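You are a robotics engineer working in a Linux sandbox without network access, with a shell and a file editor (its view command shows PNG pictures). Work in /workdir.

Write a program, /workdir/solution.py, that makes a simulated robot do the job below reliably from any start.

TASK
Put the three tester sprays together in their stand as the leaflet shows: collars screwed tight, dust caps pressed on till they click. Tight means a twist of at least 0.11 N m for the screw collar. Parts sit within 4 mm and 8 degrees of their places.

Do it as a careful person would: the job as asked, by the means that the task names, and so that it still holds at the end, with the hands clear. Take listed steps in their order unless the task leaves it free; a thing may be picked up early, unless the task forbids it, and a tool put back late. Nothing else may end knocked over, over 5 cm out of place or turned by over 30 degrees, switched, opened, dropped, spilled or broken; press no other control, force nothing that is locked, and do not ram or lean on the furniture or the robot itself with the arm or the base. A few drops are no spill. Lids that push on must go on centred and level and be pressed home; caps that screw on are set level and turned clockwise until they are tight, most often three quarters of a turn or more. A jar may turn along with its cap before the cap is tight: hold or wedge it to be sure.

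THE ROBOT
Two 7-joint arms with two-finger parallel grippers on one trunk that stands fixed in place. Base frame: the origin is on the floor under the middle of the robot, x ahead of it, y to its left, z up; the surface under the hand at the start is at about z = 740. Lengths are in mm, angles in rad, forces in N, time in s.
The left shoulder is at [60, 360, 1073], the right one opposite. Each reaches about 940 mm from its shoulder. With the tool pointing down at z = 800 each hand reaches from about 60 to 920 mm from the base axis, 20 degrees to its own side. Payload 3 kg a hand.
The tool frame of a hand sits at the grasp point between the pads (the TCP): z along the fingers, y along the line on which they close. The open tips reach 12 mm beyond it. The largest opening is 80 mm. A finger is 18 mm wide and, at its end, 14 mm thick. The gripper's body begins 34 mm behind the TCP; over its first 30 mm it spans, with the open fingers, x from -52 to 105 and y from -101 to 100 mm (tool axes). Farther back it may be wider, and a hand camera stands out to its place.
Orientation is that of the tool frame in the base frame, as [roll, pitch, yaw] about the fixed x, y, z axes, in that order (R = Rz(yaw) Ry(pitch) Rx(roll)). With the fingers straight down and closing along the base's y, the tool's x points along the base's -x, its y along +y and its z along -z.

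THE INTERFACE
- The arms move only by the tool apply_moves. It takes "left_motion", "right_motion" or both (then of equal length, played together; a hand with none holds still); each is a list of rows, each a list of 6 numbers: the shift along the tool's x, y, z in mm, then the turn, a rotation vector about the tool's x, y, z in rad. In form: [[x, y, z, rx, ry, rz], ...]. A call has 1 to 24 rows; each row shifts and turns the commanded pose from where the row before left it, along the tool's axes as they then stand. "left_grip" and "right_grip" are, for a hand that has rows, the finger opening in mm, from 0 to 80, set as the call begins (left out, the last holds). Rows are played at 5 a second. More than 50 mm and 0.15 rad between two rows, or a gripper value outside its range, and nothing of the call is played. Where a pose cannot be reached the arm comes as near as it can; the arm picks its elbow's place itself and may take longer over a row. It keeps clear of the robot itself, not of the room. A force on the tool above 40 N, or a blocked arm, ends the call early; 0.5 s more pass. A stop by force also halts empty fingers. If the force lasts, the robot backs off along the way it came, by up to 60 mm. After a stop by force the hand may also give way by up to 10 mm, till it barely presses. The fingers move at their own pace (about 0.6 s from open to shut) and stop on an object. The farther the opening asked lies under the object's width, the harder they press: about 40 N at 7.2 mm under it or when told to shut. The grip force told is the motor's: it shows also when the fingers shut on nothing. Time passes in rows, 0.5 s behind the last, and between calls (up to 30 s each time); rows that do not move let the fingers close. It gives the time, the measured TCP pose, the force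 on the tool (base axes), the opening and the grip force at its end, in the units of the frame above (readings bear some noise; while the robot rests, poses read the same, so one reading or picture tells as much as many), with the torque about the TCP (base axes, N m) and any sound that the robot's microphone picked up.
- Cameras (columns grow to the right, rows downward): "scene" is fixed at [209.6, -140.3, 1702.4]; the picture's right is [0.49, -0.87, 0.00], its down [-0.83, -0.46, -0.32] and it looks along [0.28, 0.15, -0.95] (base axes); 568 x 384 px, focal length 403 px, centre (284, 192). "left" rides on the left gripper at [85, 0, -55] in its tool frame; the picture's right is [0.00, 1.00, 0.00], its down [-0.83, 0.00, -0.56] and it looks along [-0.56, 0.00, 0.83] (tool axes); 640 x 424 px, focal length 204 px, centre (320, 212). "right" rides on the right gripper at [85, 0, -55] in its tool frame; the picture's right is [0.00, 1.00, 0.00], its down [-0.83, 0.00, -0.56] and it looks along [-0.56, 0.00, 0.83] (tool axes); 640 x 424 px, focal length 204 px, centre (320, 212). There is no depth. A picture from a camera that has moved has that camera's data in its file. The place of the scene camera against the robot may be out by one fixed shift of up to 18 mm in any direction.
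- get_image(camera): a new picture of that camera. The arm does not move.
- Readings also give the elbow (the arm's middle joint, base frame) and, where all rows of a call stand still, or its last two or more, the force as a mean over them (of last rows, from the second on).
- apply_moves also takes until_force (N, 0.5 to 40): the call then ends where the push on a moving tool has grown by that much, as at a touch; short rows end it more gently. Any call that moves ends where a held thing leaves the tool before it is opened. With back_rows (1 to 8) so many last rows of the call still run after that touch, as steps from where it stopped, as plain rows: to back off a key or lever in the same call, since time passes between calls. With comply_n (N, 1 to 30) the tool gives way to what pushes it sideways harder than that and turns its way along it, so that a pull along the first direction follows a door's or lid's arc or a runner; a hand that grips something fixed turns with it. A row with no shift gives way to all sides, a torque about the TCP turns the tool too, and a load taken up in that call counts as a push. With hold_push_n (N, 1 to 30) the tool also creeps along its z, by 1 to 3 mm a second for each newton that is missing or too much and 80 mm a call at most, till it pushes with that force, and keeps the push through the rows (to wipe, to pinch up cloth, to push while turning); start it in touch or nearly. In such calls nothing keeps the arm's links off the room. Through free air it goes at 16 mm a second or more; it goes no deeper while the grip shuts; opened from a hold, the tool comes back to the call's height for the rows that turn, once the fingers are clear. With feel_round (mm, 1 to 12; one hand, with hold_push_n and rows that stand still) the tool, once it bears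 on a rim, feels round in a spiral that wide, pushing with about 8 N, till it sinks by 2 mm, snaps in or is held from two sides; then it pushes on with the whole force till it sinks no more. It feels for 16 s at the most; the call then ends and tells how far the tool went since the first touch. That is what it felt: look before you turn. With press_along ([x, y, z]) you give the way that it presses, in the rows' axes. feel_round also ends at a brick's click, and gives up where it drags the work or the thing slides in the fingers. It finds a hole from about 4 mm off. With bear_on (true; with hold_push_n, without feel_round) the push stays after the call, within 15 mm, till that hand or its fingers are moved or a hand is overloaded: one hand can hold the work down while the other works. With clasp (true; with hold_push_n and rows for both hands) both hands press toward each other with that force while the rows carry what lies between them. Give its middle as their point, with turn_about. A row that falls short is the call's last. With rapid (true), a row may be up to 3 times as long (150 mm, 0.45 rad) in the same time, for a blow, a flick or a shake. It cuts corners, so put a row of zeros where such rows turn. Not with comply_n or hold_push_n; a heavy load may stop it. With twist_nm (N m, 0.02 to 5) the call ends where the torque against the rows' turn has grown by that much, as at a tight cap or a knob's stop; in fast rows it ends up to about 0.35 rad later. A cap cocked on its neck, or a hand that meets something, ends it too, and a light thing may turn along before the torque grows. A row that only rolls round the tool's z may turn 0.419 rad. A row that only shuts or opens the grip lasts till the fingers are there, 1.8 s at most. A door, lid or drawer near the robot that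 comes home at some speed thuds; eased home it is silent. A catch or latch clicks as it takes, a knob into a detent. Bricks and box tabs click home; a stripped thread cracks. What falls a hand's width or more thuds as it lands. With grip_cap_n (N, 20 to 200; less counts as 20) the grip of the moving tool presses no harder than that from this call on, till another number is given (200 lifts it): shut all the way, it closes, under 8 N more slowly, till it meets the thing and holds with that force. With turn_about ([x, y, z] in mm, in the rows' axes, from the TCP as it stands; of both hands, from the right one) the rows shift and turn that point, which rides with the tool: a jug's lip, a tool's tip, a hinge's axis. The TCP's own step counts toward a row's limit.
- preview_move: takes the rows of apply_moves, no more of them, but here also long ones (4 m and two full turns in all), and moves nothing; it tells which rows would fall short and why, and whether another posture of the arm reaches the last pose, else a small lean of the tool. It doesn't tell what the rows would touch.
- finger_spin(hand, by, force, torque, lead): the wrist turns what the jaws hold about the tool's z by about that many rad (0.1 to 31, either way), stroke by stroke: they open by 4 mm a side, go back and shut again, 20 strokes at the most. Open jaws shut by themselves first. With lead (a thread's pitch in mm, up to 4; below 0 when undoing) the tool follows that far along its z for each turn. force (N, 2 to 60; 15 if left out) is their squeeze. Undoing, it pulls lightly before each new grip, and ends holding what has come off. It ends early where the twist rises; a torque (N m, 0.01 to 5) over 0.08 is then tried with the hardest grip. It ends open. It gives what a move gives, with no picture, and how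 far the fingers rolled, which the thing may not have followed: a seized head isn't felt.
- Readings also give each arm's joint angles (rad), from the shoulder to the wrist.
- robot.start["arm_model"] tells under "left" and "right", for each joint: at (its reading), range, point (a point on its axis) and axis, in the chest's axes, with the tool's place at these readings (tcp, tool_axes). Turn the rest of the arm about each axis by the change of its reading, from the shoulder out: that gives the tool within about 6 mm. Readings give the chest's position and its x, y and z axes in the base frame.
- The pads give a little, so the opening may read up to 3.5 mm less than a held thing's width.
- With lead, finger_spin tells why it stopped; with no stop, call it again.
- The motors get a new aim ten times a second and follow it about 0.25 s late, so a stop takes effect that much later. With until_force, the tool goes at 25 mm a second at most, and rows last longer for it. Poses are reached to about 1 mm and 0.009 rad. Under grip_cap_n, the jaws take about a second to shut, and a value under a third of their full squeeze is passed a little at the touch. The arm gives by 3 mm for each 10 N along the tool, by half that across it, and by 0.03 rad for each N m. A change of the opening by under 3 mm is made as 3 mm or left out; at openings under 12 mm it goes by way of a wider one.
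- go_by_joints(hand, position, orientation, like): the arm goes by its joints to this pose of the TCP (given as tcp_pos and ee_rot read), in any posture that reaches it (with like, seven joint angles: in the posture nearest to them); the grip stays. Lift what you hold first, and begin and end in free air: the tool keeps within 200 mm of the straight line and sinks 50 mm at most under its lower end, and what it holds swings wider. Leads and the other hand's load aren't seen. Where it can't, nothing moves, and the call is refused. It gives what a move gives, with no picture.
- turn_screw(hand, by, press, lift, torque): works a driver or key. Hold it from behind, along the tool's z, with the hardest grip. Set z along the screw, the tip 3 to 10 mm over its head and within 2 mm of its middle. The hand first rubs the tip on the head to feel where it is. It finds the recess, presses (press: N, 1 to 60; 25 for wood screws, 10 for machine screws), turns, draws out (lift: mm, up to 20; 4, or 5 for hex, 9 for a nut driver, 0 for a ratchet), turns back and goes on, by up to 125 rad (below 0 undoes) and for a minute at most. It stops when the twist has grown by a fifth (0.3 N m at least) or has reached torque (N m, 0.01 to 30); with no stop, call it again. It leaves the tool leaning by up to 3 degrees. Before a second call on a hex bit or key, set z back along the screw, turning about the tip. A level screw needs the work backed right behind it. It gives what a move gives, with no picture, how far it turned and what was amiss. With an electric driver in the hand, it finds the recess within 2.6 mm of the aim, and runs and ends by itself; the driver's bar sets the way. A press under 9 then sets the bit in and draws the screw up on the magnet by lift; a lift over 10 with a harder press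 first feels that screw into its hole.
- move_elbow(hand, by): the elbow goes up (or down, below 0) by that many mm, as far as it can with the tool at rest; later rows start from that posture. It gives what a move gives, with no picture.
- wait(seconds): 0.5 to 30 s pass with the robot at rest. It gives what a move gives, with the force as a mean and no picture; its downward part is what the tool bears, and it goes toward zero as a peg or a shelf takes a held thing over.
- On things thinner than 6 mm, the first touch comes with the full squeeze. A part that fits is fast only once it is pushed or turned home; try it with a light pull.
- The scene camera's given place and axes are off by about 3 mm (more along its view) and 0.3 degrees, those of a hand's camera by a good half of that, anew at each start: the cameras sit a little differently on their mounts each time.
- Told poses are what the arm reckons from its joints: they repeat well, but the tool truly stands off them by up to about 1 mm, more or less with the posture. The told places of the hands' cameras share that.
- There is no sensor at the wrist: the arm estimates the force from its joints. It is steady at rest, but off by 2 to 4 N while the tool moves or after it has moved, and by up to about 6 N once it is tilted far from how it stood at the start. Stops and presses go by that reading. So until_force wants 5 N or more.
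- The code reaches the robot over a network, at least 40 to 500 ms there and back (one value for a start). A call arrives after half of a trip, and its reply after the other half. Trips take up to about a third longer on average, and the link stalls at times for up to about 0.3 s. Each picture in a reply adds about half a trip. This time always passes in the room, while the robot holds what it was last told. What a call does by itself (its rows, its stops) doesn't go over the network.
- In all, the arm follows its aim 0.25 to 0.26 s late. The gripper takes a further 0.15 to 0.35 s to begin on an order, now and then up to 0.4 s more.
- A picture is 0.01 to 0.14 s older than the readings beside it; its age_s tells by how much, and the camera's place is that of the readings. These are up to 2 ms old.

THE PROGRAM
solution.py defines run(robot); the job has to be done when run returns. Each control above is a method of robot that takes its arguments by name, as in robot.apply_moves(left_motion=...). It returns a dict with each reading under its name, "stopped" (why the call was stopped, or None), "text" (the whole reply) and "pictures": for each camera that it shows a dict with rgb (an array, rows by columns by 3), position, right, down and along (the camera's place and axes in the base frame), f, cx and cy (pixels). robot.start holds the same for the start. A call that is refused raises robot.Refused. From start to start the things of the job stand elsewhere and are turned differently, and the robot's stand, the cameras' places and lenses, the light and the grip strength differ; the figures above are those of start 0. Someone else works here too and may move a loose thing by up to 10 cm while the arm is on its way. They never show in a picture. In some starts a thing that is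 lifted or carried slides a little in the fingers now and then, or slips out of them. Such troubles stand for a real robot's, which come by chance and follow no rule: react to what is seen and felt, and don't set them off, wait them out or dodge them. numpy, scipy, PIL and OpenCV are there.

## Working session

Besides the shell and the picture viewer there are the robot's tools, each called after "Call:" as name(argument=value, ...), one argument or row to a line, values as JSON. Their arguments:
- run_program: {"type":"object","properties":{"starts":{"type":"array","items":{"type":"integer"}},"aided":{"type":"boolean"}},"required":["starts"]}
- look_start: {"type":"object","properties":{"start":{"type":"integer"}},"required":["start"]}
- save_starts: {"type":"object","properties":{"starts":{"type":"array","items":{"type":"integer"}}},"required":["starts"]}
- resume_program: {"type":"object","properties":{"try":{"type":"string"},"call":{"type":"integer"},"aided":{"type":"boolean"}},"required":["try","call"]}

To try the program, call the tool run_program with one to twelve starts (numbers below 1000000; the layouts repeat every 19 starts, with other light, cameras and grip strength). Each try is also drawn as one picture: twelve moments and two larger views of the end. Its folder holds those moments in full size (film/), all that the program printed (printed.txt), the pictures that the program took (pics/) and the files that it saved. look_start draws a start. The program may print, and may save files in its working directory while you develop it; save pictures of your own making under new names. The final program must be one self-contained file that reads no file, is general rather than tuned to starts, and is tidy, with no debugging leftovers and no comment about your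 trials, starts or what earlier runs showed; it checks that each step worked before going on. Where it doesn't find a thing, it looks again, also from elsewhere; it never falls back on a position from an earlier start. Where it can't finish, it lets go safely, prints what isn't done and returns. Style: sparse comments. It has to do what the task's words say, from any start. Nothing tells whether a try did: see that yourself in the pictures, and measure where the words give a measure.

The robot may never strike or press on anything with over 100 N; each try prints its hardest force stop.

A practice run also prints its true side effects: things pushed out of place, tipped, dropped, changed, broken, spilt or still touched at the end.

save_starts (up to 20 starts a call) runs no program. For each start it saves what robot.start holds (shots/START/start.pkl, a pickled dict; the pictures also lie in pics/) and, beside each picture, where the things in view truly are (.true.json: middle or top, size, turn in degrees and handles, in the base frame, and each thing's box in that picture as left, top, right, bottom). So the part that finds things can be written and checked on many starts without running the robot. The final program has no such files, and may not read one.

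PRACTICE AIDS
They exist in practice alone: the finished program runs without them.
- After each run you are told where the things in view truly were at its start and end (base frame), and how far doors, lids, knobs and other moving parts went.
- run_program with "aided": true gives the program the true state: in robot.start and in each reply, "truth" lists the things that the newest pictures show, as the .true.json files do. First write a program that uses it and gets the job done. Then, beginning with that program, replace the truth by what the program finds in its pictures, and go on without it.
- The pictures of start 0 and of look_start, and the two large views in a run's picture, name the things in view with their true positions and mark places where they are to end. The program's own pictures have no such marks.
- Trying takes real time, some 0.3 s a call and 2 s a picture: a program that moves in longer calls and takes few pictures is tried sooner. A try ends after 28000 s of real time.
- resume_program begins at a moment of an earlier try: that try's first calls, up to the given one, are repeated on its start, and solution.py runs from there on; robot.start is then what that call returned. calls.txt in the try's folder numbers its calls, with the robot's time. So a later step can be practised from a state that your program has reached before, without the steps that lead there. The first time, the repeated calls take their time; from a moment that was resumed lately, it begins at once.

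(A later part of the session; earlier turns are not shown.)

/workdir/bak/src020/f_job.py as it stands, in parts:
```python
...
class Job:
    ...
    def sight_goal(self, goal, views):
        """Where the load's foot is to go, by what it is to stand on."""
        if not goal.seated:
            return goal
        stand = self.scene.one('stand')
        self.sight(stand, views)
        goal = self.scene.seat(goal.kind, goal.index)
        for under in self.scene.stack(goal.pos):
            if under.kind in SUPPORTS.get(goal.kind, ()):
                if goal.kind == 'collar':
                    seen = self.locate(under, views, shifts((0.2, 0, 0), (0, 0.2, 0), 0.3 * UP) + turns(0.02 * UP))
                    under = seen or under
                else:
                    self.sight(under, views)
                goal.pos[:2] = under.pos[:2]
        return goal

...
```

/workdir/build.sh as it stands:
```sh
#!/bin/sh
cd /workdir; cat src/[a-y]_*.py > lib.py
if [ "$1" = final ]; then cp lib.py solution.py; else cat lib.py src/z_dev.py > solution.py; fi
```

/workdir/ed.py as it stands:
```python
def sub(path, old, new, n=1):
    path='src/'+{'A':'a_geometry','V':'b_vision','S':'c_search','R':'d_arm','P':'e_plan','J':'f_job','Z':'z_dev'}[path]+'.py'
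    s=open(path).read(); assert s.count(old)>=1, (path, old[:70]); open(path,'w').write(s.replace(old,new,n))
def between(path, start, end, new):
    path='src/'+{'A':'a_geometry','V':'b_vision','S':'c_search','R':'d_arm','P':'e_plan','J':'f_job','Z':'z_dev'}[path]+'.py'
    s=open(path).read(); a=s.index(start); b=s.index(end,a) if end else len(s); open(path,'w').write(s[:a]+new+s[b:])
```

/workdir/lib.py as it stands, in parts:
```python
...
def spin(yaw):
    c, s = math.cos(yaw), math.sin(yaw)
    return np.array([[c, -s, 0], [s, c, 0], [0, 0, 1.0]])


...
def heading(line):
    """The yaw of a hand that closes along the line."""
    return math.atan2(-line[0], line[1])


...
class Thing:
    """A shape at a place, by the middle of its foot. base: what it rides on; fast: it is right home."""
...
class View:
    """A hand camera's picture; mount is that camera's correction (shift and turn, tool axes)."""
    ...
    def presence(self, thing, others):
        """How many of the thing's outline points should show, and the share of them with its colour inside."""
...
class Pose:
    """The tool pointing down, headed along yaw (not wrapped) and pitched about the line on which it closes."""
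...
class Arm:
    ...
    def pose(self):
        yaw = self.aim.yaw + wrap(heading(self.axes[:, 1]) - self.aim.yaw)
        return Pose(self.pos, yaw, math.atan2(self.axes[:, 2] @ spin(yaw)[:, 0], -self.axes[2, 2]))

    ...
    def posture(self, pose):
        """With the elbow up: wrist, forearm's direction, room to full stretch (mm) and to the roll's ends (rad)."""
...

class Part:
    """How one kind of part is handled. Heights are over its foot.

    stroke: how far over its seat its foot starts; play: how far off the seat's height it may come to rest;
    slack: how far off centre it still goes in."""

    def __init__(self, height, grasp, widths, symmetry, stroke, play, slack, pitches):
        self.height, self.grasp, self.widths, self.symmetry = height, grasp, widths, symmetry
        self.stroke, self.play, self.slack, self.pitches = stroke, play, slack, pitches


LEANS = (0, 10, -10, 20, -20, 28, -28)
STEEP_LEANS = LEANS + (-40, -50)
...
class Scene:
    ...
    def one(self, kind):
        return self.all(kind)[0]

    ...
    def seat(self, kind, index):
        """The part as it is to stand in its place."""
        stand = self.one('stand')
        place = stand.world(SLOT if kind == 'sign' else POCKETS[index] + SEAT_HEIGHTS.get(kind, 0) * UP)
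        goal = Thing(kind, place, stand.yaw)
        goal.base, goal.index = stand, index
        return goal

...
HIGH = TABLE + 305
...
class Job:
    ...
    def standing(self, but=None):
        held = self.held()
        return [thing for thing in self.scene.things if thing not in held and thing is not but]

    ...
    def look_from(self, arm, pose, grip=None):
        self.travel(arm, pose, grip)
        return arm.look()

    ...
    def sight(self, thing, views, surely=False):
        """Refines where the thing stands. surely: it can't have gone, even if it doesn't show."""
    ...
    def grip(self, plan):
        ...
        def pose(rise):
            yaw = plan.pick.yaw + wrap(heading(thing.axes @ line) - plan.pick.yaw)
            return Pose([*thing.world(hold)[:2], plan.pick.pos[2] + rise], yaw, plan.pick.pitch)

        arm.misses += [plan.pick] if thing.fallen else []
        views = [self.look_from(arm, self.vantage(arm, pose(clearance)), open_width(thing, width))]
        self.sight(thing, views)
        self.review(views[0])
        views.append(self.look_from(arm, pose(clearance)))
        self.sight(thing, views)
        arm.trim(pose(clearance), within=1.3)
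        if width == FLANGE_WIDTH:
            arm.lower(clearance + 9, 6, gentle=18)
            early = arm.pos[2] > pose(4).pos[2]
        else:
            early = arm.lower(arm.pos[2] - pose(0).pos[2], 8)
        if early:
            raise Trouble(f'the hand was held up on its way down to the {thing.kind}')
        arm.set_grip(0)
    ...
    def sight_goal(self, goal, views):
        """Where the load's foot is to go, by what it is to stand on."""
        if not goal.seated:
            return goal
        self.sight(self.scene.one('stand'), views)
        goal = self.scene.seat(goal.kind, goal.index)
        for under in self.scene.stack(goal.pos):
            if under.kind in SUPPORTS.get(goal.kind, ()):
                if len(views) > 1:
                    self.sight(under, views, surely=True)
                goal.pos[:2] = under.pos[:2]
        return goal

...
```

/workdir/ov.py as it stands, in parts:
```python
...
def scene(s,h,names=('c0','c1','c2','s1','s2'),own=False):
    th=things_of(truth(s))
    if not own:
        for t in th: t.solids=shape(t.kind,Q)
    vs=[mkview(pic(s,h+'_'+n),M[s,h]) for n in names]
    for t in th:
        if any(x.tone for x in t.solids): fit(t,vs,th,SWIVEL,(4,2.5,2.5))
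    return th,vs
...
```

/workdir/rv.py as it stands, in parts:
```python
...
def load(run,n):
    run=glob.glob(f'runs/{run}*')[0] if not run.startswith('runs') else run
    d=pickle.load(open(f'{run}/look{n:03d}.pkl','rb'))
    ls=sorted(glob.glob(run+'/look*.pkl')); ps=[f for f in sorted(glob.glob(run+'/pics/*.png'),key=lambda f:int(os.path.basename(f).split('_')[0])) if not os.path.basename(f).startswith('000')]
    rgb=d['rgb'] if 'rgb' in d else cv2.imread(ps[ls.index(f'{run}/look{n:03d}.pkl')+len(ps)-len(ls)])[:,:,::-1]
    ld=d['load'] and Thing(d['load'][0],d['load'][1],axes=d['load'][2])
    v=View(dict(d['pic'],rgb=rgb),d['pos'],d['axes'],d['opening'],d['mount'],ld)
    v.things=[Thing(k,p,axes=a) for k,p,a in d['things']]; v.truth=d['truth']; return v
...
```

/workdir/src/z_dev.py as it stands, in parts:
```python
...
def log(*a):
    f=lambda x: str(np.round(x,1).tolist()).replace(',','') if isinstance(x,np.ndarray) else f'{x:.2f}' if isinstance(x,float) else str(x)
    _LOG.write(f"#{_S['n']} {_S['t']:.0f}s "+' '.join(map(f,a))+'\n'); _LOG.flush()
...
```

```bash
cd /workdir && cat src/a_geometry.py; cat ed.py; cat exp_pdrop.py; cat sum50.sh; cat sim3.py
```

```text
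"""Puts three tester sprays together in their stand: bottles, pumps, collars, caps, then the sign."""
import collections
import functools
import itertools
import math
import re

import cv2
import numpy as np
from scipy import ndimage
from scipy.optimize import least_squares
from scipy.spatial import ConvexHull, cKDTree
from scipy.spatial.transform import Rotation

TABLE = 740.0
UP = np.array([0.0, 0.0, 1.0])


# ---------------------------------------------------------------- shapes

def spin(yaw):
    c, s = math.cos(yaw), math.sin(yaw)
    return np.array([[c, -s, 0], [s, c, 0], [0, 0, 1.0]])


def turn(vector):
    return Rotation.from_rotvec(vector).as_matrix()


def wrap(angle, period=2 * math.pi):
    return (angle + period / 2) % period - period / 2


def heading(line):
    """The yaw of a hand that closes along the line."""
    return math.atan2(-line[0], line[1])


def norm(vector):
    return float(np.linalg.norm(vector))


class Solid:
    """A convex piece of one colour."""

    def __init__(self, points, tone):
        points = np.asarray(points, float)
        hull = ConvexHull(points)
        planes = np.unique(hull.equations.round(5), axis=0)
        self.points, self.faces, self.tone = points[hull.vertices], points[hull.simplices], tone
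        self.normals, self.offsets = planes[:, :3], planes[:, 3]
        self.middle = self.points.mean(0)
        self.radius = np.linalg.norm(self.points - self.middle, axis=1).max()

    def cuts(self, eye, ends):
        rate = (ends - eye) @ self.normals.T + 1e-12
        share = -(self.normals @ eye + self.offsets) / rate
        enter = np.where(rate < 0, share, 0).max(1).clip(min=0)
        return enter < np.where(rate > 0, share, 1).min(1).clip(max=1)


def block(xs, ys, zs, tone):
    return Solid(list(itertools.product(xs, ys, zs)), tone)


def ring(radius, z, half=(0, 0), count=24):
    """A circle, or with half a rounded rectangle."""
    angles = (np.arange(count) + 0.5) * 2 * math.pi / count
    around = np.c_[np.cos(angles), np.sin(angles)]
    return np.c_[radius * around + np.sign(around) * half, np.full(count, float(z))]


def barrel(tone, *rings):
    return Solid(np.vstack([ring(*r) for r in rings]), tone)


def trough(x, y, inner, wall, floor, top, flare):
    """Four walls, each with a lip that leans out by flare (sideways, up)."""
    solids = []
    for axis, side in itertools.product((0, 1), (-1, 1)):
        def section(out, z, thickness):
            corners = [(side * (inner[axis] / 2 + out + t), end * (inner[1 - axis] / 2 + wall), z)
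                       for t in (0, thickness) for end in (-1, 1)]
            return [(x + c[axis], y + c[1 - axis], z) for c in corners]
        solids.append(Solid(section(0, floor, wall) + section(0, top, wall), 'black'))
        solids.append(Solid(section(0, top, wall) + section(flare[0], top + flare[1], flare[2]), 'black'))
    return solids


def bottle_shape(tone):
    half = (13.9, 6.8)
    return [barrel(tone, (9.1, 0, half), (11, 3, half), (11, 91.6, half), (9, 97.8, half), (5, 100.6, half)),
            barrel(tone, (11.9, 100.6), (11.9, 118)), barrel('mouth', (8.3, 117.9), (8.3, 118))]


COLOURS = ('purple', 'green', 'orange')
POCKETS = [np.array([x, 12.6, 10.0]) for x in (-78, 0, 78)]
SLOT = np.array([0, -27.5, 10.0])
SEAT_HEIGHTS = {'pump': 10.0, 'collar': 113.0, 'cap': 124.0}
RACK = [np.array([0, y, 14.0]) for y in (-48, 0, 48)]
SHAPES = {
    **{tone: bottle_shape(tone) for tone in COLOURS},
    'pump': [barrel('white', (7.15, 110), (7.15, 137), (5.5, 138)), barrel('white', (11.1, 108), (11.1, 110)),
             barrel('white', (2.1, 74), (6, 82), (6, 108)), barrel('white', (2.1, 0), (2.1, 74))],
    'collar': [barrel('black', (15.6, 0), (15.6, 15.6)), barrel('black', (11, 15.6), (11, 22.5), (9.2, 24))],
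    'cap': [barrel('teal', (13.5, 0), (13.5, 30.1), (11.7, 32))],
    'sign': [block((-90, 90), (-1.9, 1.9), (0, 34), 'yellow')],
    'stand': [block((-115, 115), (-47.5, 47.5), (0, 10), None),
              *[wall for x, y, _ in POCKETS for wall in trough(x, y, (51.5, 37.8), 4, 10, 32.1, (2.1, 1, 2.1))],
              *trough(*SLOT[:2], (181.1, 4.7), 4.2, 10, 13, (2.3, 3.2, 1.5))],
    'pump holder': [block((-30, 30), (-80, 80), (0, 8), 'wood'), block((-20, 20), (-78, 78), (112, 122), 'wood'),
                    block((-20, 20), (-78, -68), (8, 112), 'wood'), block((-20, 20), (68, 78), (8, 112), 'wood')],
    'sign holder': [block((-60, 60), (-20, 20), (0, 10), None), block((-50, 50), (-8, 8), (10, 18), None)],
    'leaflet': [Solid([(x, y, z) for x in (-215, 215) for y, z in ((-6, 0), (120, 268), (193, 0))], None)],
}


class Thing:
    """A shape at a place, by the middle of its foot. base: what it rides on; fast: it is right home."""

    def __init__(self, kind, pos, yaw=0.0, solids=None, axes=None):
        self.kind, self.pos = kind, np.array(pos, float)
        self.axes = spin(yaw) if axes is None else axes
        self.solids = solids or SHAPES[kind]
        self.base, self.index, self.fast = None, None, False

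    @property
    def yaw(self):
        return math.atan2(self.axes[1, 0], self.axes[0, 0])

    @property
    def fallen(self):
        return self.axes[2, 2] < 0.99

    @property
    def seated(self):
        return self.base is not None and self.base.kind == 'stand'

    def world(self, points):
        return np.asarray(points, float) @ self.axes.T + self.pos

    def local(self, points):
        return (np.asarray(points, float) - self.pos) @ self.axes

    def copy(self, pos=None, yaw=None):
        return Thing(self.kind, self.pos if pos is None else pos, solids=self.solids,
                     axes=self.axes if yaw is None else spin(yaw))

    def skin(self):
        return self.world(skin_of(self.kind))


@functools.lru_cache(None)
def skin_of(kind):
    """Points all over a shape's surface; the pump holder is closed, as nothing gets under its top from above."""
    gap = 10.0 if kind == 'leaflet' else 4.0
    points = []
    for solid in SHAPES[kind] + [block((-20, 20), (-78, 78), (8, 112), None)] * (kind == 'pump holder'):
        for a, b, c in solid.faces:
            n = int(max(norm(b - a), norm(c - a), norm(c - b)) / gap) + 1
            i, j = np.triu_indices(n + 1)
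            points.append(a + np.outer(i / n, b - a) + np.outer((j - i) / n, c - a))
    points = np.vstack(points)
    return points[np.unique(np.round(points / gap), axis=0, return_index=True)[1]]


def hand_shape(opening):
    """What the hand's own camera sees of it, in tool axes."""
    solids = [block((-20, 20), (-104, 104), (-110, -34), None)]
    for side in (-1, 1):
        def section(inner, outer, z):
            return [(x, side * (opening / 2 + y), z) for x in (-9.5, 9.5) for y in (inner, outer)]
        solids.append(Solid(section(0.8, 14.5, 10.5) + section(0.8, 14.5, -5), 'black'))
        solids.append(Solid(section(8, 15, -5) + section(12, 27, -22) + section(0, 27, -36), None))
    return solids
def sub(path, old, new, n=1):
    path='src/'+{'A':'a_geometry','V':'b_vision','S':'c_search','R':'d_arm','P':'e_plan','J':'f_job','Z':'z_dev'}[path]+'.py'
    s=open(path).read(); assert s.count(old)>=1, (path, old[:70]); open(path,'w').write(s.replace(old,new,n))
def between(path, start, end, new):
    path='src/'+{'A':'a_geometry','V':'b_vision','S':'c_search','R':'d_arm','P':'e_plan','J':'f_job','Z':'z_dev'}[path]+'.py'
    s=open(path).read(); a=s.index(start); b=s.index(end,a) if end else len(s); open(path,'w').write(s[:a]+new+s[b:])
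def run(robot):
    robot=_Robot(robot); job=_S['job']=Job(robot); sc=job.scene
    rng=np.random.default_rng(int(abs(robot.start['left_tcp_pos'][0]*1000+robot.start['pictures']['left']['rgb'].sum())))
    grip,step=job.grip,job.step; dropped=[]
    def g(plan):
        log('EXP grip',plan.thing.kind,'fallen',bool(plan.thing.fallen),'width',girth(plan.thing,plan.pick.pos,plan.pick.axes)); grip(plan)
        if plan.thing.kind=='pump' and plan.thing not in dropped: dropped.append(plan.thing); _arm_drop(plan.arm,int(rng.integers(7,22)))
    def s():
        if not sc.loose('pump'): return False
        try: return step()
        except Trouble as t:
            if 'no way to take the pump' not in str(t): raise
            for p in sc.loose('pump'):
                if p.fallen: log('EXP GIVE UP',sc.one('stand').local(p.world(109*UP)),p.axes[:,2]@sc.one('stand').axes*10); p.base=sc.one('stand'); return True
            raise
    job.grip,job.step=g,s
    globals()['REPEATS']=5
    try: job.run()
    except Exception: log(_tb.format_exc())
    log('END real %.0f'%(_time.time()-_S['t0']))
import builtins as _b
print=lambda *a: log('PRINT',*a)
for f in runs/$1_start*/log.txt; do echo "== ${f:14:2}"; sed -n '/DROP pump/,$p' $f | grep -E "DROP|FALLEN|EXP g|GIVE|PRINT|Error|PICK" | grep -v "held thing left\|fallen False width 14\|EXP grip pump holder" | sed -E 's/^#([0-9]+) [0-9]+s +/\1 /; s/ real [0-9]+//; s/ dyaw [-0-9.]+//; s/PRINT Trouble: /T:/; s/FALLEN pump/F/; s/EXP grip pump fallen True width/w/; s/PICK pump (left|right)/P/; s/ at \[[^]]*\] yaw [-0-9]+//; s/\.[0-9]\b//g; s/ to \[[^]]*\]//' | awk '{k=$0; sub(/^[0-9]+ /,"",k); if(k!=p) printf "%s | ", $0; p=k}' | cut -c1-${2:-1100}; echo; done
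from sim import *
def nominal(run):
    j=first(run); j.snaps=None; j.retries=0; t0=time.time(); ok=j.go(lambda:not j.scene.loose('cap'))
    return run[-2:],ok,round(time.time()-t0),' '.join(x for x in j.trace if 'spot' in x or float(x.split(':')[-1])>14)
if __name__=='__main__':
    for r in mp.Pool(2).map(nominal,sorted(glob.glob('runs/023_start*'))[1:]+sorted(glob.glob('runs/034_start*')),1): print(*r)
```

```bash
cd /workdir && cat src/b_vision.py | sed -n 1,235p | grep -n "def presence" -A 22; grep -n "examine\|fell short" runs/050_start82/log.txt | head; sed -n '/420/,+6p' runs/050_start82/log.txt | grep -n "862" | head
```

```text
139:    def presence(self, thing, others):
140-        """How many of the thing's outline points should show, and the share of them with its colour inside."""
141-        depths = np.array([[[2.5]], [[5.0]]])
142-        votes = [sample(self.tones[tone], self.project(thing.world(points)) - depths * normals).max(0)
143-                 for tone, points, normals in self.outline(thing, others)]
144-        votes = np.concatenate(votes or [[]])
145-        return len(votes), votes.sum() / max(len(votes), 1)
146-
147-
148-# Outline points that match, their share of those that should, that share in the last picture alone,
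149-# and a measure that ranks matches by both their extent and their closeness.
150-Match = collections.namedtuple('Match', 'points share latest merit')
151-
152-
153-def misfit(view, thing, edges):
154-    points, normals, pixels, _ = edges
155-    return ((view.project(thing.world(points)) - pixels) * normals).sum(1)
156-
157-
158-def fit(thing, views, others, moves, reaches=(7, 4, 2.5, 2.5), about=(0, 0, 0), limit=np.inf):
159-    """Lays the thing's outline on the pictures.
160-
161-    moves: rows of (shift, turn), each scaled to its likely size; limit: how many times that it may come to."""
199:#194 411s TROUBLE in pick the left arm fell short
200:#194 411s PRINT Trouble: the left arm fell short.
206:#198 415s TROUBLE in survey the left arm fell short
207:#198 415s PRINT Trouble: the left arm fell short.
213:#202 418s TROUBLE in survey the left arm fell short
214:#202 418s PRINT Trouble: the left arm fell short.
220:#206 422s TROUBLE in survey the left arm fell short
221:#206 422s PRINT Trouble: the left arm fell short.
227:#210 425s TROUBLE in survey the left arm fell short
228:#210 425s PRINT Trouble: the left arm fell short.
```

```bash
cd /workdir && cat src/z_dev.py; grep -n "fell short" -B 14 runs/050_start82/log.txt | cut -c1-260 | head -50
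```

```text
# ======== DEV ========
import time as _time, pickle as _pickle, traceback as _tb
_LOG=open('log.txt','w'); _S={'n':0,'t':0.0,'truth':None,'job':None,'t0':_time.time()}
def log(*a):
    f=lambda x: str(np.round(x,1).tolist()).replace(',','') if isinstance(x,np.ndarray) else f'{x:.2f}' if isinstance(x,float) else str(x)
    _LOG.write(f"#{_S['n']} {_S['t']:.0f}s "+' '.join(map(f,a))+'\n'); _LOG.flush()
_KIND={'tester stand':'stand','mist pump':'pump','tester sign':'sign','screw collar':'collar','dust cap':'cap','pump holder':'pump holder'}
def _true(thing):
    best=None
    for t in _S['truth'] or []:
        k=_KIND.get(t['name']) or ('spray bottle' in t['name'] and t['name'].split()[0])
        if k==thing.kind:
            mid=thing.world([0,0,(BULKS[k][1] if k in BULKS else t['size'][2])/2]); d=np.array(t['centre'])-mid
            if best is None or norm(d)<norm(best[0]): best=(d,t)
    if not best: return ''
    return f"TRUE{np.round(best[0],1).tolist()} dyaw {math.degrees(wrap(math.radians(best[1]['yaw'])-thing.yaw,math.pi)):.1f} tilt {best[1].get('tilt')}".replace(',','')
class _Robot:
    def __init__(s,r): s.r=r; s.start=r.start; s.Refused=r.Refused
    def __getattr__(s,name):
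        def call(**k):
            r=getattr(s.r,name)(**k); _S['n']+=1; _S['t']=r.get('time',_S['t'])
            if name=='get_image': _S['truth']=r.get('truth')
            else:
                h='left' if 'left_motion' in k or k.get('hand')=='left' else 'right'
                o={a:b for a,b in k.items() if 'motion' not in a}
                ex=[l for l in r['text'].split('\n') if not l.startswith(('time','left','chest','right','truth','stops so'))]
                o={a.replace(h+'_',''):b for a,b in o.items()}; ex=[l.replace('the force on the tool changed by as much as was asked','TOUCH').split('; the commanded pose now lies')[0] for l in ex]
                if o or ex: log('   ',h[0],len(k.get(h+'_motion',[])),o,np.array(r[h+'_tcp_pos']),'yaw %.3f'%r[h+'_ee_rot'][2],'F',np.array(r[h+'_contact_force']),'Mz',r[h+'_moment'][2],'op',r[h+'_opening'],' | '.join(ex)[:230])
            return r
        return call
_look=Arm.look
def look(self):
    v=_look(self); v.n=_S['n']; j=_S['job']
    _pickle.dump(dict(pic=dict(position=v.told_eye,right=v.told_axes[:,0],down=v.told_axes[:,1],along=v.told_axes[:,2],f=v.focal,cx=v.centre[0],cy=v.centre[1]),side=self.side,pos=self.pos,axes=self.axes,opening=self.opening,mount=self.mount,load=v.load and (v.load.kind,v.load.pos,v.load.axes),things=[(t.kind,t.pos,t.axes) for t in j.standing()],truth=_S['truth']),open(f'look{v.n:03d}.pkl','wb'))
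    return v
Arm.look=look
_fit=fit
def fit(*a,**k):
    r=_fit(*a,**k); _S['fit']=r; return r
_locate=Job.locate
def locate(self,thing,views,*a,**k):
    r=_locate(self,thing,views,*a,**k); t=r or thing
    log('  locate',thing.kind,len(views),bool(r),'n',_S['fit'][0],'sh',_S['fit'][1],_S['fit'][2],'d',(t.pos-thing.pos)[:2],'%.1f'%math.degrees(wrap(t.yaw-thing.yaw)),'at',t.pos,_true(t)); return r
Job.locate=locate
_pres=View.presence
def presence(self,thing,others):
    r=_pres(self,thing,others)
    if r[0]>30 and r[1]<0.55: log('  presence',thing.kind,thing.pos,r[0],float(r[1]))
    return r
View.presence=presence
_cg=Job.check_grasp
def check_grasp(self,arm,view):
    g=arm.grasp; before=_true(view.load); ld=view.load; _cg(self,arm,view); s=arm.grasp
    log('  inhand',g.thing.kind,'n','dfoot',s.foot-g.foot,'dpitch %.1f'%math.degrees(s.pitch-g.pitch),'before',before[:22],'after',_true(view.load))
Job.check_grasp=check_grasp
def _trace(name,desc=lambda *a:''):
    f=getattr(Job,name)
    def g(self,*a,**k):
        log(name.upper(),desc(*a),'real %.0f'%(_time.time()-_S['t0']))
        try: return f(self,*a,**k)
        except Trouble as t: log('TROUBLE in',name,t); raise
    setattr(Job,name,g)
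_trim=Arm.trim
def trim(self,goal,foot=(0,0,0),within=0.5):
    _trim(self,goal,foot,within)
    if within<0.5: log('  trim',goal.pos[:2],'off',(self.pos+self.axes@foot-goal.pos-goal.axes@foot)[:2])
Arm.trim=trim
_sf=search_fallen
def search_fallen(kind,views,known,guess=None):
    t=_sf(kind,views,known,guess); log('  FALLEN',kind,len(views),*([t.pos,'tilt %.0f'%math.degrees(math.acos(np.clip(t.axes[2,2],-1,1))),_true(t)] if t else ['NONE'])); return t
_trace('examine',lambda t:t.kind); _trace('drag',lambda t:t.kind); _trace('set_down'); _trace('survey'); _trace('tighten'); _trace('withdraw'); _trace('place',lambda p:p.thing.kind); _trace('screw'); _trace('sink'); _trace('press'); _trace('push_sign')
_trace('pick',lambda p:f"{p.thing.kind} {p.arm.side} cost {p.cost:.0f} at {p.thing.pos.round()} yaw {math.degrees(p.pick.yaw):.0f} pitch {math.degrees(p.pick.pitch):.0f} to {p.goal.pos.round()} {'seat' if p.goal.seated else 'spot'}")
REPEATS=3
def _dump(j):
    T=j.scene.things; ix=lambda t: None if t is None else T.index(t)
    th=lambda t: None if t is None else (t.kind,t.pos.tolist(),t.axes.tolist(),ix(t.base),t.index,bool(t.fast),len(t.solids))
    return dict(things=[th(t) for t in T],clutter=j.scene.clutter.astype(np.int16).tolist(),homes={k:th(t) for k,t in j.scene.homes.items()},goal=th(j.errand and j.errand.goal),blocked=ix(j.blocked),
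        arms=[dict(mount=a.mount.tolist(),parked=a.parked,tfc=[x.tolist() for x in a.tool_from_camera],aim=(a.aim.pos.tolist(),a.aim.yaw,a.aim.pitch),shoulder=a.shoulder.tolist(),rr=[float(x) for x in a.roll_range],
        grasp=a.grasp and (ix(a.grasp.thing),a.grasp.foot.tolist(),a.grasp.pitch,a.grasp.twist)) for a in j.arms],n=_S['n'])
def _restore(robot,d):
    def init(a,robot,side):
        e=d['arms'][side=='left']; a.robot,a.side,a.sign=robot,side,1 if side=='left' else -1
        a.shoulder,a.roll_range,a.mount,a.parked,a.clicks,a.grasp=np.array(e['shoulder']),e['rr'],np.array(e['mount']),e['parked'],0,None
        a.misses=[]; a.tool_from_camera=[np.array(x) for x in e['tfc']]; a.read(robot.start if side+'_tcp_pos' in robot.start else robot.wait(seconds=0.5)); a.aim=Pose(*e['aim']); a.aim_axes=a.aim.axes
    Arm.__init__=init; j=Job(robot); T=j.scene.things
    def mk(e):
        t=Thing(e[0],e[1],axes=np.array(e[2])); t.index,t.fast=e[4],e[5]; t.solids=t.solids[:e[6]]; return t
    T+=[mk(e) for e in d['things']]
    for t,e in zip(T,d['things']): t.base=None if e[3] is None else T[e[3]]
    j.scene.clutter=np.array(d['clutter'],float).reshape(-1,3); j.scene.homes={k:mk(e) for k,e in d['homes'].items()}; j.blocked=None if d['blocked'] is None else T[d['blocked']]
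    if d['goal']: goal=mk(d['goal']); goal.base=None if d['goal'][3] is None else T[d['goal'][3]]
    for a,e in zip(j.arms,d['arms']):
        if e['grasp']: g=a.grasp=Grasp(T[e['grasp'][0]],a.pos,a.axes); g.foot,g.pitch,g.twist=np.array(e['grasp'][1]),*e['grasp'][2:]; j.errand=Plan(0,a,g.thing,goal,None,None)
    _S['n']=d['n']; return j
def _saving(name):
    f=getattr(Job,name)
    def g(self,*a,**k):
        open(f"state{_S['n']:03d}{name[0]}.json",'w').write(__import__('json').dumps(_dump(self),default=float)); return f(self,*a,**k)
    setattr(Job,name,g)
_saving('step'); _saving('withdraw')
RESUME=None
def run(robot):
    robot=_Robot(robot)
    job=_S['job']=_restore(robot,RESUME) if RESUME else Job(robot)
    if RESUME:
        survey=job.survey
        def first():
            job.survey=survey
            if RESUME.get('trouble'): raise Trouble('resumed')
        job.survey=first
    try: job.run()
    except Exception: log(_tb.format_exc()); print(_tb.format_exc().splitlines()[-1][:200])
    log('END real %.0f'%(_time.time()-_S['t0']))
_RNG=np.random.default_rng(0)
def _arm_drop(arm,row):
    """the next moves open the hand at that row"""
    follow=arm.follow; left=[row]
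    def f(poses,rest=0,grip=None,**o):
        if not arm.grasp: del arm.follow; return follow(poses,rest,grip,**o)
        if len(poses)+rest<=left[0]: left[0]-=len(poses)+rest+3; return follow(poses,rest,grip,**o)
        del arm.follow; k=max(left[0],0); poses=poses+poses[-1:]*rest
        if k>1: follow(poses[:k-1])
        log('DROP',arm.grasp.thing.kind,arm.pos)
        follow(poses[max(k-1,0):k+3],grip=arm.opening+10); arm.set_grip(0)
        return 'the held thing left the tool'
    arm.follow=f
185-#188 366s   locate collar 6 True n 297 sh 0.86 0.95 d [0.1 0.2] 0.0 at [511.2 -119.3 740.0] TRUE[-0.2 -0.7 0.0] dyaw 38.0 tilt 0
186-#188 366s   locate collar 6 True n 160 sh 0.75 0.72 d [0.1 0.2] 0.0 at [419.9 -101.7 740.0] TRUE[0.1 -1.3 0.0] dyaw 35.0 tilt 0
187-#188 366s   locate pump 6 False n 15 sh 0.07 0.07 d [0.0 0.0] 0.0 at [510.5 316.4 754.0] TRUE[47.5 -3.4 0.0] dyaw 0.6 tilt 0
188-#188 366s   locate pump 6 False n 35 sh 0.07 0.07 d [0.0 0.0] 0.0 at [510.5 316.4 754.0] TRUE[47.5 -3.4 0.0] dyaw 0.6 tilt 0
189-#188 366s   locate pump 6 False n 12 sh 0.04 0.07 d [0.0 0.0] 0.0 at [510.5 316.4 754.0] TRUE[47.5 -3.4 0.0] dyaw 0.6 tilt 0
190-#188 366s   locate pump 6 False n 13 sh 0.10 0.26 d [0.0 0.0] 0.0 at [510.5 316.4 754.0] TRUE[47.5 -3.4 0.0] dyaw 0.6 tilt 0
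191-#188 366s   FALLEN pump 6 [484.1 336.3 760.0] tilt 94 TRUE[8.1 -7.4 -0.8] dyaw -2.5 tilt 94
192-#188 366s EXAMINE pump real 663
193-#190 388s     l 17 {'grip': 80.0} [419.9 280.3 886.8] yaw 1.648 F [0.9 0.0 1.7] Mz -0.04 op 79.80 
194-#192 392s     l 15 {'grip': 80.0} [420.9 280.5 861.9] yaw 3.047 F [2.4 1.6 0.5] Mz 0.00 op 79.80 
195-#193 392s   FALLEN pump 8 [491.5 330.1 759.5] tilt 94 TRUE[0.7 -1.2 -0.5] dyaw 4.3 tilt 94
196-#193 392s PICK pump holder left cost 0 at [559. 315. 740.] yaw -3 pitch 0 to [659. 495. 740.] spot real 708
197-#193 392s EXP grip pump holder fallen False width 43
198-#194 411s     l 13 {'grip': 65.0} [477.5 294.8 895.0] yaw -2.641 F [1.5 0.6 0.9] Mz 0.04 op 64.70 
199:#194 411s TROUBLE in pick the left arm fell short
200:#194 411s PRINT Trouble: the left arm fell short.
201-#194 411s WITHDRAW  real 721
202-#194 411s WITHDRAW  real 721
203-#196 413s     l 1 {'grip': 76.7} [476.5 296.3 895.0] yaw -2.644 F [1.9 -0.4 0.2] Mz 0.11 op 76.70 
204-#197 414s SURVEY  real 724
205-#198 415s     l 7 {'grip': 80.0} [466.8 285.7 916.1] yaw -2.695 F [0.6 -0.6 1.6] Mz 0.16 op 79.80 
206:#198 415s TROUBLE in survey the left arm fell short
207:#198 415s PRINT Trouble: the left arm fell short.
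208-#198 415s WITHDRAW  real 726
209-#198 415s WITHDRAW  real 726
210-#200 417s     l 1 {'grip': 80.0} [466.0 286.9 915.5] yaw -2.695 F [1.0 -0.9 0.5] Mz 0.25 op 79.80 
211-#201 418s SURVEY  real 728
212-#202 418s     l 7 {'grip': 80.0} [460.6 280.3 922.7] yaw -2.730 F [-0.8 -0.6 0.6] Mz 0.06 op 79.80 
213:#202 418s TROUBLE in survey the left arm fell short
214:#202 418s PRINT Trouble: the left arm fell short.
215-#202 418s WITHDRAW  real 729
216-#202 418s WITHDRAW  real 729
217-#204 420s     l 1 {'grip': 80.0} [459.0 280.4 921.6] yaw -2.730 F [0.8 -0.6 1.1] Mz 0.10 op 79.80 
218-#205 421s SURVEY  real 732
219-#206 422s     l 6 {'grip': 80.0} [454.5 274.6 927.9] yaw -2.760 F [2.2 0.8 1.3] Mz 0.03 op 79.80 
220:#206 422s TROUBLE in survey the left arm fell short
221:#206 422s PRINT Trouble: the left arm fell short.
222-#206 422s WITHDRAW  real 733
223-#206 422s WITHDRAW  real 733
224-#208 423s     l 1 {'grip': 80.0} [454.2 275.5 927.0] yaw -2.761 F [1.4 1.0 1.2] Mz 0.04 op 79.80 
225-#209 424s SURVEY  real 735
226-#210 425s     l 6 {'grip': 80.0} [450.9 274.1 938.1] yaw -2.777 F [-0.6 -0.3 0.2] Mz 0.05 op 79.80 
227:#210 425s TROUBLE in survey the left arm fell short
228:#210 425s PRINT Trouble: the left arm fell short.
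229-#210 425s WITHDRAW  real 736
230-#212 427s     l 1 {'grip': 80.0} [449.4 274.5 936.6] yaw -2.779 F [-0.5 -0.5 0.3] Mz 0.05 op 79.80 
231:#214 428s PRINT Trouble: the left arm fell short.
```

```bash
cd /workdir && ls runs/050_start82 | grep -v "look\|state" ; grep -n "^19[0-9]\|^ *19[0-9]" runs/050_start82/calls.txt | cut -c1-250 | head -12; cat > t30.py <<'E'
from lib import *
import json,glob
d=json.load(open(sorted(glob.glob('runs/050_start82/state19*.json'))[0]))
e=d['arms'][1]
a=Arm.__new__(Arm); a.shoulder=np.array(e['shoulder']); a.roll_range=e['rr']; a.sign=1
print(a.shoulder, e['aim'])
for p in [Pose((420.9,280.5,861.9),-0.1,0.5),Pose((419.9,280.3,886.8),-1.5,0),Pose((400,170,HIGH),0,0),Pose((330,580,1080),0.5,0),Pose((300,300,760),0,0),Pose((330,300,860),0,0), Pose((420,280,862),-0.1,1/3),Pose((470,280,862),-0.1,1/3),Pose((520,280,862),-0.1,1/6)]:
    w,f,s,r=a.posture(p); print(p.pos,p.pitch,w.round(),round(s),round(r,2))
E
OMP_NUM_THREADS=1 python3 t30.py
```

```text
calls.txt
film
film.png
log.txt
pics
printed.txt
solution.py
190:190 387.9 s apply_moves
191:191 388.0 s get_image
192:192 392.1 s apply_moves
193:193 392.1 s get_image
194:194 410.9 s apply_moves
195:195 411.8 s apply_moves
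196:196 413.1 s apply_moves
197:197 413.9 s apply_moves
198:198 415.1 s apply_moves
199:199 416.0 s apply_moves
[  60.3  360.  1073. ] [[420.40293860983877, 281.25782165284954, 861.6517558596927], -0.08945735580832026, 0.5]
[420.9 280.5 861.9] 0.5 [ 351.  373. 1055.] 428 0.24
[419.9 280.3 886.8] 0 [ 334.  299. 1094.] 438 2.37
[ 400.  170. 1045.] 0 [ 323.  213. 1252.] 369 1.57
[ 330.  580. 1080.] 0 [ 262.  524. 1287.] 383 2.26
[300. 300. 760.] 0 [215. 321. 967.] 528 1.83
[330. 300. 860.] 0 [ 244.  319. 1067.] 531 1.86
[420. 280. 862.] 0.3333333333333333 [ 434.  271. 1086.] 335 -1.15
[470. 280. 862.] 0.3333333333333333 [ 486.  292. 1086.] 288 -0.91
[520. 280. 862.] 0.16666666666666666 [ 401.  302. 1052.] 373 1.96
```

```bash
cd /workdir && cat > t31.py <<'E'
from lib import *
import json,glob,pickle
arms={}
for side,s in (('left',1),('right',-1)):
    d=json.load(open(sorted(glob.glob('runs/050_start82/state19*.json'))[0])); e=d['arms'][side=='left']
    a=Arm.__new__(Arm); a.shoulder=np.array(e['shoulder']); a.roll_range=e['rr']; a.sign=s; arms[side]=a
a=arms['left']
for p in [Pose((420.9,280.5,861.9),-0.1,0.5),Pose((420,280,862),-0.1,1/3),Pose((470,280,862),-0.1,1/3),Pose((520,280,862),-0.1,1/6),Pose((300,300,760),0,0),Pose((330,300,860),0,0)]:
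    w,f,s,r=a.posture(p); print(p.pos,round(p.pitch,2),round(s),round(r,2),'bend',round(math.degrees(math.acos(f@p.axes[:,2]))))
out=[]
for f in sorted(glob.glob('runs/04[3-9]_start*/look*.pkl')+glob.glob('runs/050_start*/look*.pkl')):
    d=pickle.load(open(f,'rb')); a=arms[d['side']]; ax=d['axes']; yaw=heading(ax[:,1]); pitch=math.atan2(ax[:,2]@spin(yaw)[:,0],-ax[2,2])
    p=Pose(d['pos'],yaw,pitch); w,fo,s,r=a.posture(p); out.append((round(math.degrees(math.acos(fo@p.axes[:,2]))),round(s),round(pitch,2),round(yaw,2),d['pos'].round().tolist(),f[5:]))
out.sort(); print(len(out))
for o in out[:25]: print(*o)
print(np.percentile([o[0] for o in out],[1,2,5,10,25,50]))
E
OMP_NUM_THREADS=1 python3 t31.py
```

```text
[420.9 280.5 861.9] 0.5 428 0.24 bend 6
[420. 280. 862.] 0.33 335 -1.15 bend 7
[470. 280. 862.] 0.33 288 -0.91 bend 6
[520. 280. 862.] 0.17 373 1.96 bend 13
[300. 300. 760.] 0 528 1.83 bend 9
[330. 300. 860.] 0 531 1.86 bend 20
1132
2 217 0.42 0.0 [559.0, 282.0, 833.0] 050_start83/look031.pkl
5 264 0.33 -0.2 [575.0, 123.0, 833.0] 050_start77/look116.pkl
5 368 0.5 -0.09 [546.0, 260.0, 830.0] 050_start83/look130.pkl
6 168 0.49 -0.2 [643.0, 84.0, 862.0] 050_start85/look173.pkl
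6 217 0.79 -0.14 [677.0, 197.0, 1094.0] 050_start83/look348.pkl
6 222 0.79 -0.13 [678.0, 197.0, 1095.0] 050_start83/look360.pkl
6 352 0.42 -0.69 [479.0, 137.0, 779.0] 050_start83/look040.pkl
6 432 0.5 -0.09 [421.0, 280.0, 862.0] 050_start82/look193.pkl
7 199 0.79 -0.14 [678.0, 197.0, 1085.0] 050_start83/look344.pkl
7 199 0.79 -0.14 [678.0, 198.0, 1084.0] 050_start83/look356.pkl
7 373 0.42 -0.69 [479.0, 136.0, 801.0] 050_start83/look044.pkl
7 487 0.5 0.18 [368.0, -210.0, 877.0] 049_start94/look043.pkl
8 180 0.35 0.78 [555.0, 104.0, 787.0] 046_start90/look034.pkl
8 191 0.79 -0.14 [677.0, 197.0, 1074.0] 050_start83/look352.pkl
8 337 0.49 -0.04 [549.0, 182.0, 824.0] 049_start96/look084.pkl
8 348 0.42 0.0 [559.0, 283.0, 788.0] 050_start83/look033.pkl
8 354 0.5 -0.23 [486.0, 108.0, 833.0] 050_start81/look161.pkl
9 212 0.35 0.35 [466.0, 75.0, 777.0] 046_start90/look042.pkl
9 341 0.09 -0.35 [508.0, 211.0, 781.0] 043_start74/look055.pkl
9 356 0.35 -0.03 [554.0, 233.0, 912.0] 049_start95/look018.pkl
9 356 0.35 -0.03 [554.0, 234.0, 913.0] 048_start95/look018.pkl
9 386 0.42 -0.69 [479.0, 135.0, 822.0] 050_start83/look038.pkl
10 231 0.35 0.35 [466.0, 75.0, 800.0] 046_start90/look046.pkl
10 394 0.5 -0.13 [525.0, 206.0, 874.0] 050_start81/look230.pkl
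11 243 0.35 0.35 [466.0, 75.0, 821.0] 046_start90/look040.pkl
[ 7.31 10.   20.   29.   41.75 57.  ]
```

```bash
cd /workdir && export OMP_NUM_THREADS=1 && PYTHONPATH=. python3 - <<'E'
from ed import *
sub('J',"""        self.sight(self.scene.one('stand'), views)
        goal = self.scene.seat(goal.kind, goal.index)
""","""        stand = self.scene.one('stand')
        shown, _ = views[-1].presence(stand, self.standing())
        self.sight(stand, views, surely=shown <= 40)
        goal = self.scene.seat(goal.kind, goal.index)
""")
sub('J',"""        views.append(self.look_from(arm, pose(clearance)))
        self.sight(thing, views)
""","""        views.append(self.look_from(arm, pose(clearance)))
        self.sight(thing, views, surely=thing.fallen)
""")
between('P','class Part:','LEANS = (0, 10',"""# How one kind of part is handled. Heights are over its foot. stroke: how far over its seat its foot starts;
# play: how far off the seat's height it may come to rest; slack: how far off centre it still goes in.
Part = collections.namedtuple('Part', 'height grasp widths symmetry stroke play slack pitches')

""")
E
./build.sh; grep -n "presence stand" runs/04[3-7]_start*/log.txt | wc -l; grep -n "stand is not where" -B6 runs/050_start{78,81,83}/log.txt | grep -v TROUBLE | grep "locate stand" | cut -c1-200 | head -12
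cat > t32.py <<'E'
from lib import *
import pickle,sys
from PIL import Image
import glob
def load(run,n):
    d=pickle.load(open(f'{run}/look{n:03d}.pkl','rb'))
    f=glob.glob(f'{run}/pics/{n:03d}_{d["side"]}.png')
    return d,f
for run in ['runs/050_start78','runs/050_start81','runs/050_start83']:
    import re
    ns=sorted({int(l.split()[0][1:]) for l in open(run+'/log.txt') if 'TROUBLE in place the stand is not' in l})
    for n in ns:
        d,f=load(run,n); pic=dict(d['pic']); pic['rgb']=np.array(Image.open(f[0]).convert('RGB'))
        things=[Thing(k,p,axes=a) for k,p,a in d['things']]; ld=d['load'] and Thing(d['load'][0],d['load'][1],axes=d['load'][2])
        v=View(pic,d['pos'],d['axes'],d['opening'],d['mount'],ld)
        st=[t for t in things if t.kind=='stand'][0]
        print(run,n,v.presence(st,things))
E
python3 t32.py
```

```text
0
runs/050_start78/log.txt-275-#266 669s   locate stand 1 False n 0 sh 0.00 1.00 d [0.0 0.0] 0.0 at [655.7 -71.3 740.0] TRUE[-0.7 -0.7 0.0] dyaw 0.0 tilt 0
runs/050_start78/log.txt-283-#270 674s   locate stand 1 False n 0 sh 0.00 1.00 d [0.0 0.0] 0.0 at [655.7 -71.3 740.0] TRUE[-0.7 -0.7 0.0] dyaw 0.0 tilt 0
runs/050_start78/log.txt-291-#274 679s   locate stand 1 False n 0 sh 0.00 1.00 d [0.0 0.0] 0.0 at [655.7 -71.3 740.0] TRUE[-0.7 -0.7 0.0] dyaw 0.0 tilt 0
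runs/050_start78/log.txt-299-#278 685s   locate stand 1 False n 0 sh 0.00 1.00 d [0.0 0.0] 0.0 at [655.7 -71.3 740.0] TRUE[-0.7 -0.7 0.0] dyaw 0.0 tilt 0
runs/050_start78/log.txt-307-#282 690s   locate stand 1 False n 0 sh 0.00 1.00 d [0.0 0.0] 0.0 at [655.7 -71.3 740.0] TRUE[-0.7 -0.7 0.0] dyaw 0.0 tilt 0
runs/050_start81/log.txt-320-#292 658s   locate stand 1 True n 58 sh 0.53 0.55 d [-11.5 -3.2] 1.3 at [543.6 -12.2 740.0] TRUE[10.4 3.2 0.0] dyaw -0.9 tilt 0
runs/050_start81/log.txt-322-#294 662s   locate stand 2 False n 21 sh 0.15 0.22 d [0.0 0.0] 0.0 at [543.6 -12.2 740.0] TRUE[10.4 3.2 0.0] dyaw -0.9 tilt 0
runs/050_start81/log.txt-330-#298 668s   locate stand 1 True n 58 sh 0.34 0.36 d [7.0 2.1] -8.6 at [550.6 -10.0 740.0] TRUE[3.4 1.0 0.0] dyaw 7.7 tilt 0
runs/050_start81/log.txt-333-#300 672s   locate stand 2 False n 86 sh 0.45 0.29 d [0.0 0.0] 0.0 at [550.6 -10.0 740.0] TRUE[3.4 1.0 0.0] dyaw 7.7 tilt 0
runs/050_start81/log.txt-341-#304 678s   locate stand 1 True n 44 sh 0.36 0.38 d [-3.0 -0.4] 9.7 at [547.7 -10.4 740.0] TRUE[6.3 1.4 0.0] dyaw -2.0 tilt 0
runs/050_start81/log.txt-344-#306 682s   locate stand 2 False n 55 sh 0.37 0.24 d [0.0 0.0] 0.0 at [547.7 -10.4 740.0] TRUE[6.3 1.4 0.0] dyaw -2.0 tilt 0
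runs/050_start83/log.txt-358-#344 766s   locate stand 1 False n 0 sh 0.00 1.00 d [0.0 0.0] 0.0 at [667.8 114.5 740.0] TRUE[1.2 0.5 0.0] dyaw -0.1 tilt 0
runs/050_start78 266 (0, np.float64(0.0))Traceback (most recent call last):
  File "/workdir/t32.py", line 13, in <module>
    d,f=load(run,n); pic=dict(d['pic']); pic['rgb']=np.array(Image.open(f[0]).convert('RGB'))
                                                                        ~^^^
IndexError: list index out of range
```

```bash
cd /workdir && export OMP_NUM_THREADS=1 && cat > t32.py <<'E'
from lib import *
import pickle,sys,re,glob,os
def shown(run,n):
    d=pickle.load(open(f'{run}/look{n:03d}.pkl','rb')); pic=dict(d['pic']); pic['rgb']=np.full((424,640,3),128,np.uint8)
    things=[Thing(k,p,axes=a) for k,p,a in d['things']]; ld=d['load'] and Thing(d['load'][0],d['load'][1],axes=d['load'][2])
    v=View(pic,d['pos'],d['axes'],d['opening'],d['mount'],ld)
    st=[t for t in things if t.kind=='stand'][0]
    ax=d['axes']; yaw=heading(ax[:,1]); pitch=math.atan2(ax[:,2]@spin(yaw)[:,0],-ax[2,2])
    return v.presence(st,things)[0], ld and ld.kind, round(pitch,2)
out=[]
for run in sorted(glob.glob('runs/050_start*')+glob.glob('runs/046_start*')+glob.glob('runs/049_start*')):
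    for l in open(run+'/log.txt'):
        m=re.match(r'#(\d+) .*locate stand ([12]) (\w+) n (\d+) sh (\S+) (\S+) d \[(\S+) (\S+)\].*TRUE\[(\S+) (\S+)',l)
        if m and os.path.exists(f'{run}/look{int(m[1]):03d}.pkl'):
            s,k,p=shown(run,int(m[1]))
            out.append((s,k,p,m[2],m[3],m[4],m[5],m[6],round(math.hypot(float(m[7]),float(m[8])),1),round(math.hypot(float(m[9]),float(m[10])),1),run[5:],m[1]))
out.sort(key=lambda o:o[0]); print(len(out))
for o in out[:60]: print(*o)
for k in {o[1] for o in out}: print(k,np.percentile([o[0] for o in out if o[1]==k],[0,5,25,50]))
E
python3 t32.py
```

```text
121
0 pump 0.79 1 False 0 0.00 1.00 0.0 1.0 050_start78 266
0 pump 0.79 1 False 0 0.00 1.00 0.0 1.0 050_start78 270
0 pump 0.79 1 False 0 0.00 1.00 0.0 1.0 050_start78 274
0 pump 0.8 1 False 0 0.00 1.00 0.0 1.0 050_start78 278
0 pump 0.8 1 False 0 0.00 1.00 0.0 1.0 050_start78 282
0 pump -1.41 2 True 266 0.96 1.00 6.4 3.9 050_start81 332
0 pump 0.79 1 False 0 0.00 1.00 0.0 1.3 050_start83 344
0 pump 0.79 1 False 0 0.00 1.00 0.0 1.3 050_start83 348
0 pump 0.79 1 False 0 0.00 1.00 0.0 1.3 050_start83 352
0 pump 0.79 1 False 0 0.00 1.00 0.0 1.3 050_start83 356
0 pump 0.79 1 False 0 0.00 1.00 0.0 1.3 050_start83 360
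9 pump -1.3 2 False 55 0.37 0.24 0.0 6.5 050_start81 306
11 pump -1.29 2 False 86 0.45 0.29 0.0 3.5 050_start81 300
12 pump -1.3 2 False 21 0.15 0.22 0.0 10.9 050_start81 294
14 pump -1.29 2 True 64 0.34 0.38 4.0 7.6 050_start81 312
26 pump -1.41 2 True 161 0.62 0.68 1.2 3.1 050_start81 526
38 pump -1.31 1 True 34 0.55 0.58 1.7 1.4 050_start80 154
42 pump -1.29 2 True 86 0.71 0.50 1.6 2.1 050_start78 201
58 pump -1.41 1 True 27 0.96 0.97 7.2 3.5 050_start81 461
79 pump -1.3 1 True 58 0.53 0.55 11.9 10.9 050_start81 292
96 pump -1.3 1 True 58 0.34 0.36 7.3 3.5 050_start81 298
105 pump -1.29 1 True 98 0.74 0.75 0.9 0.5 050_start78 199
106 pump -1.31 1 True 71 0.63 0.65 2.0 1.4 050_start84 172
111 pump -1.29 1 True 44 0.36 0.38 3.0 6.5 050_start81 304
123 pump -1.3 1 True 55 0.38 0.40 0.1 6.6 050_start81 310
135 pump -1.29 2 True 383 0.73 0.41 3.5 1.8 050_start81 192
138 pump -1.41 2 True 103 0.56 0.49 0.7 2.7 050_start81 463
184 pump -1.31 2 True 267 0.60 0.59 5.1 5.6 050_start83 281
199 pump -1.31 2 True 277 0.86 0.84 2.8 2.3 050_start84 174
230 pump -1.4 1 True 135 0.58 0.59 0.7 3.9 050_start81 524
235 pump -1.4 1 True 114 0.49 0.50 1.1 3.3 050_start81 519
260 pump -1.31 2 True 271 0.87 0.89 1.0 1.4 050_start80 156
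277 pump -1.29 1 True 204 0.77 0.77 2.5 3.2 050_start81 190
288 pump -1.31 1 True 146 0.57 0.58 0.2 1.4 050_start83 279
290 pump -1.42 1 True 220 0.78 0.79 10.5 6.1 050_start81 330
357 purple 0.0 2 True 809 0.92 0.90 0.2 1.4 050_start85 77
372 purple -0.01 2 True 942 0.90 0.92 0.0 0.9 046_start90 75
401 purple -0.0 2 True 993 0.90 0.90 0.0 1.4 050_start82 155
404 purple 0.0 2 True 983 0.92 0.90 0.1 1.3 050_start80 89
408 purple 0.01 2 True 975 0.91 0.87 0.1 0.5 046_start84 44
412 purple 0.0 2 True 947 0.88 0.88 0.1 1.6 050_start76 55
419 orange -0.01 2 True 1000 0.91 0.92 0.1 1.6 050_start82 138
422 purple -0.01 2 True 1026 0.90 0.90 0.0 0.7 050_start84 106
428 purple 0.0 2 True 904 0.91 0.87 0.1 0.8 050_start79 61
429 purple -0.0 2 True 931 0.87 0.87 0.1 1.3 050_start81 90
432 purple 0.0 2 True 1040 0.92 0.92 0.1 2.3 050_start78 74
441 orange -0.01 2 True 804 0.92 0.91 0.1 1.6 050_start81 73
442 orange 0.0 1 True 406 0.92 0.92 0.3 1.9 050_start83 71
443 orange -0.01 1 True 404 0.91 0.91 1.1 0.4 050_start84 86
445 purple -0.01 2 True 974 0.88 0.87 0.1 0.9 050_start83 93
450 orange -0.0 2 True 832 0.90 0.86 0.2 0.6 050_start85 59
454 orange 0.0 1 True 431 0.92 0.92 1.8 1.8 050_start80 40
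454 orange 0.0 2 True 816 0.92 0.92 0.2 2.0 050_start83 73
454 orange -0.01 2 True 798 0.89 0.87 0.1 0.5 050_start84 88
455 orange -0.01 1 True 402 0.94 0.94 0.1 1.7 050_start81 71
458 orange 0.0 2 True 863 0.93 0.94 0.1 1.9 050_start80 42
463 orange -0.0 1 True 410 0.93 0.93 1.9 1.3 050_start77 77
466 pump 0.0 1 True 335 0.73 0.74 0.8 0.9 050_start79 104
470 orange -0.0 2 True 838 0.91 0.90 0.2 1.2 050_start77 79
470 orange 0.0 1 True 435 0.92 0.92 1.6 0.5 050_start85 57
green [ 496.    538.6  1185.75 1573.5 ]
orange [419.  439.9 453.  460.5]
pump [  0.   0.  12. 138.]
purple [357.   376.35 419.5  546.  ]
```

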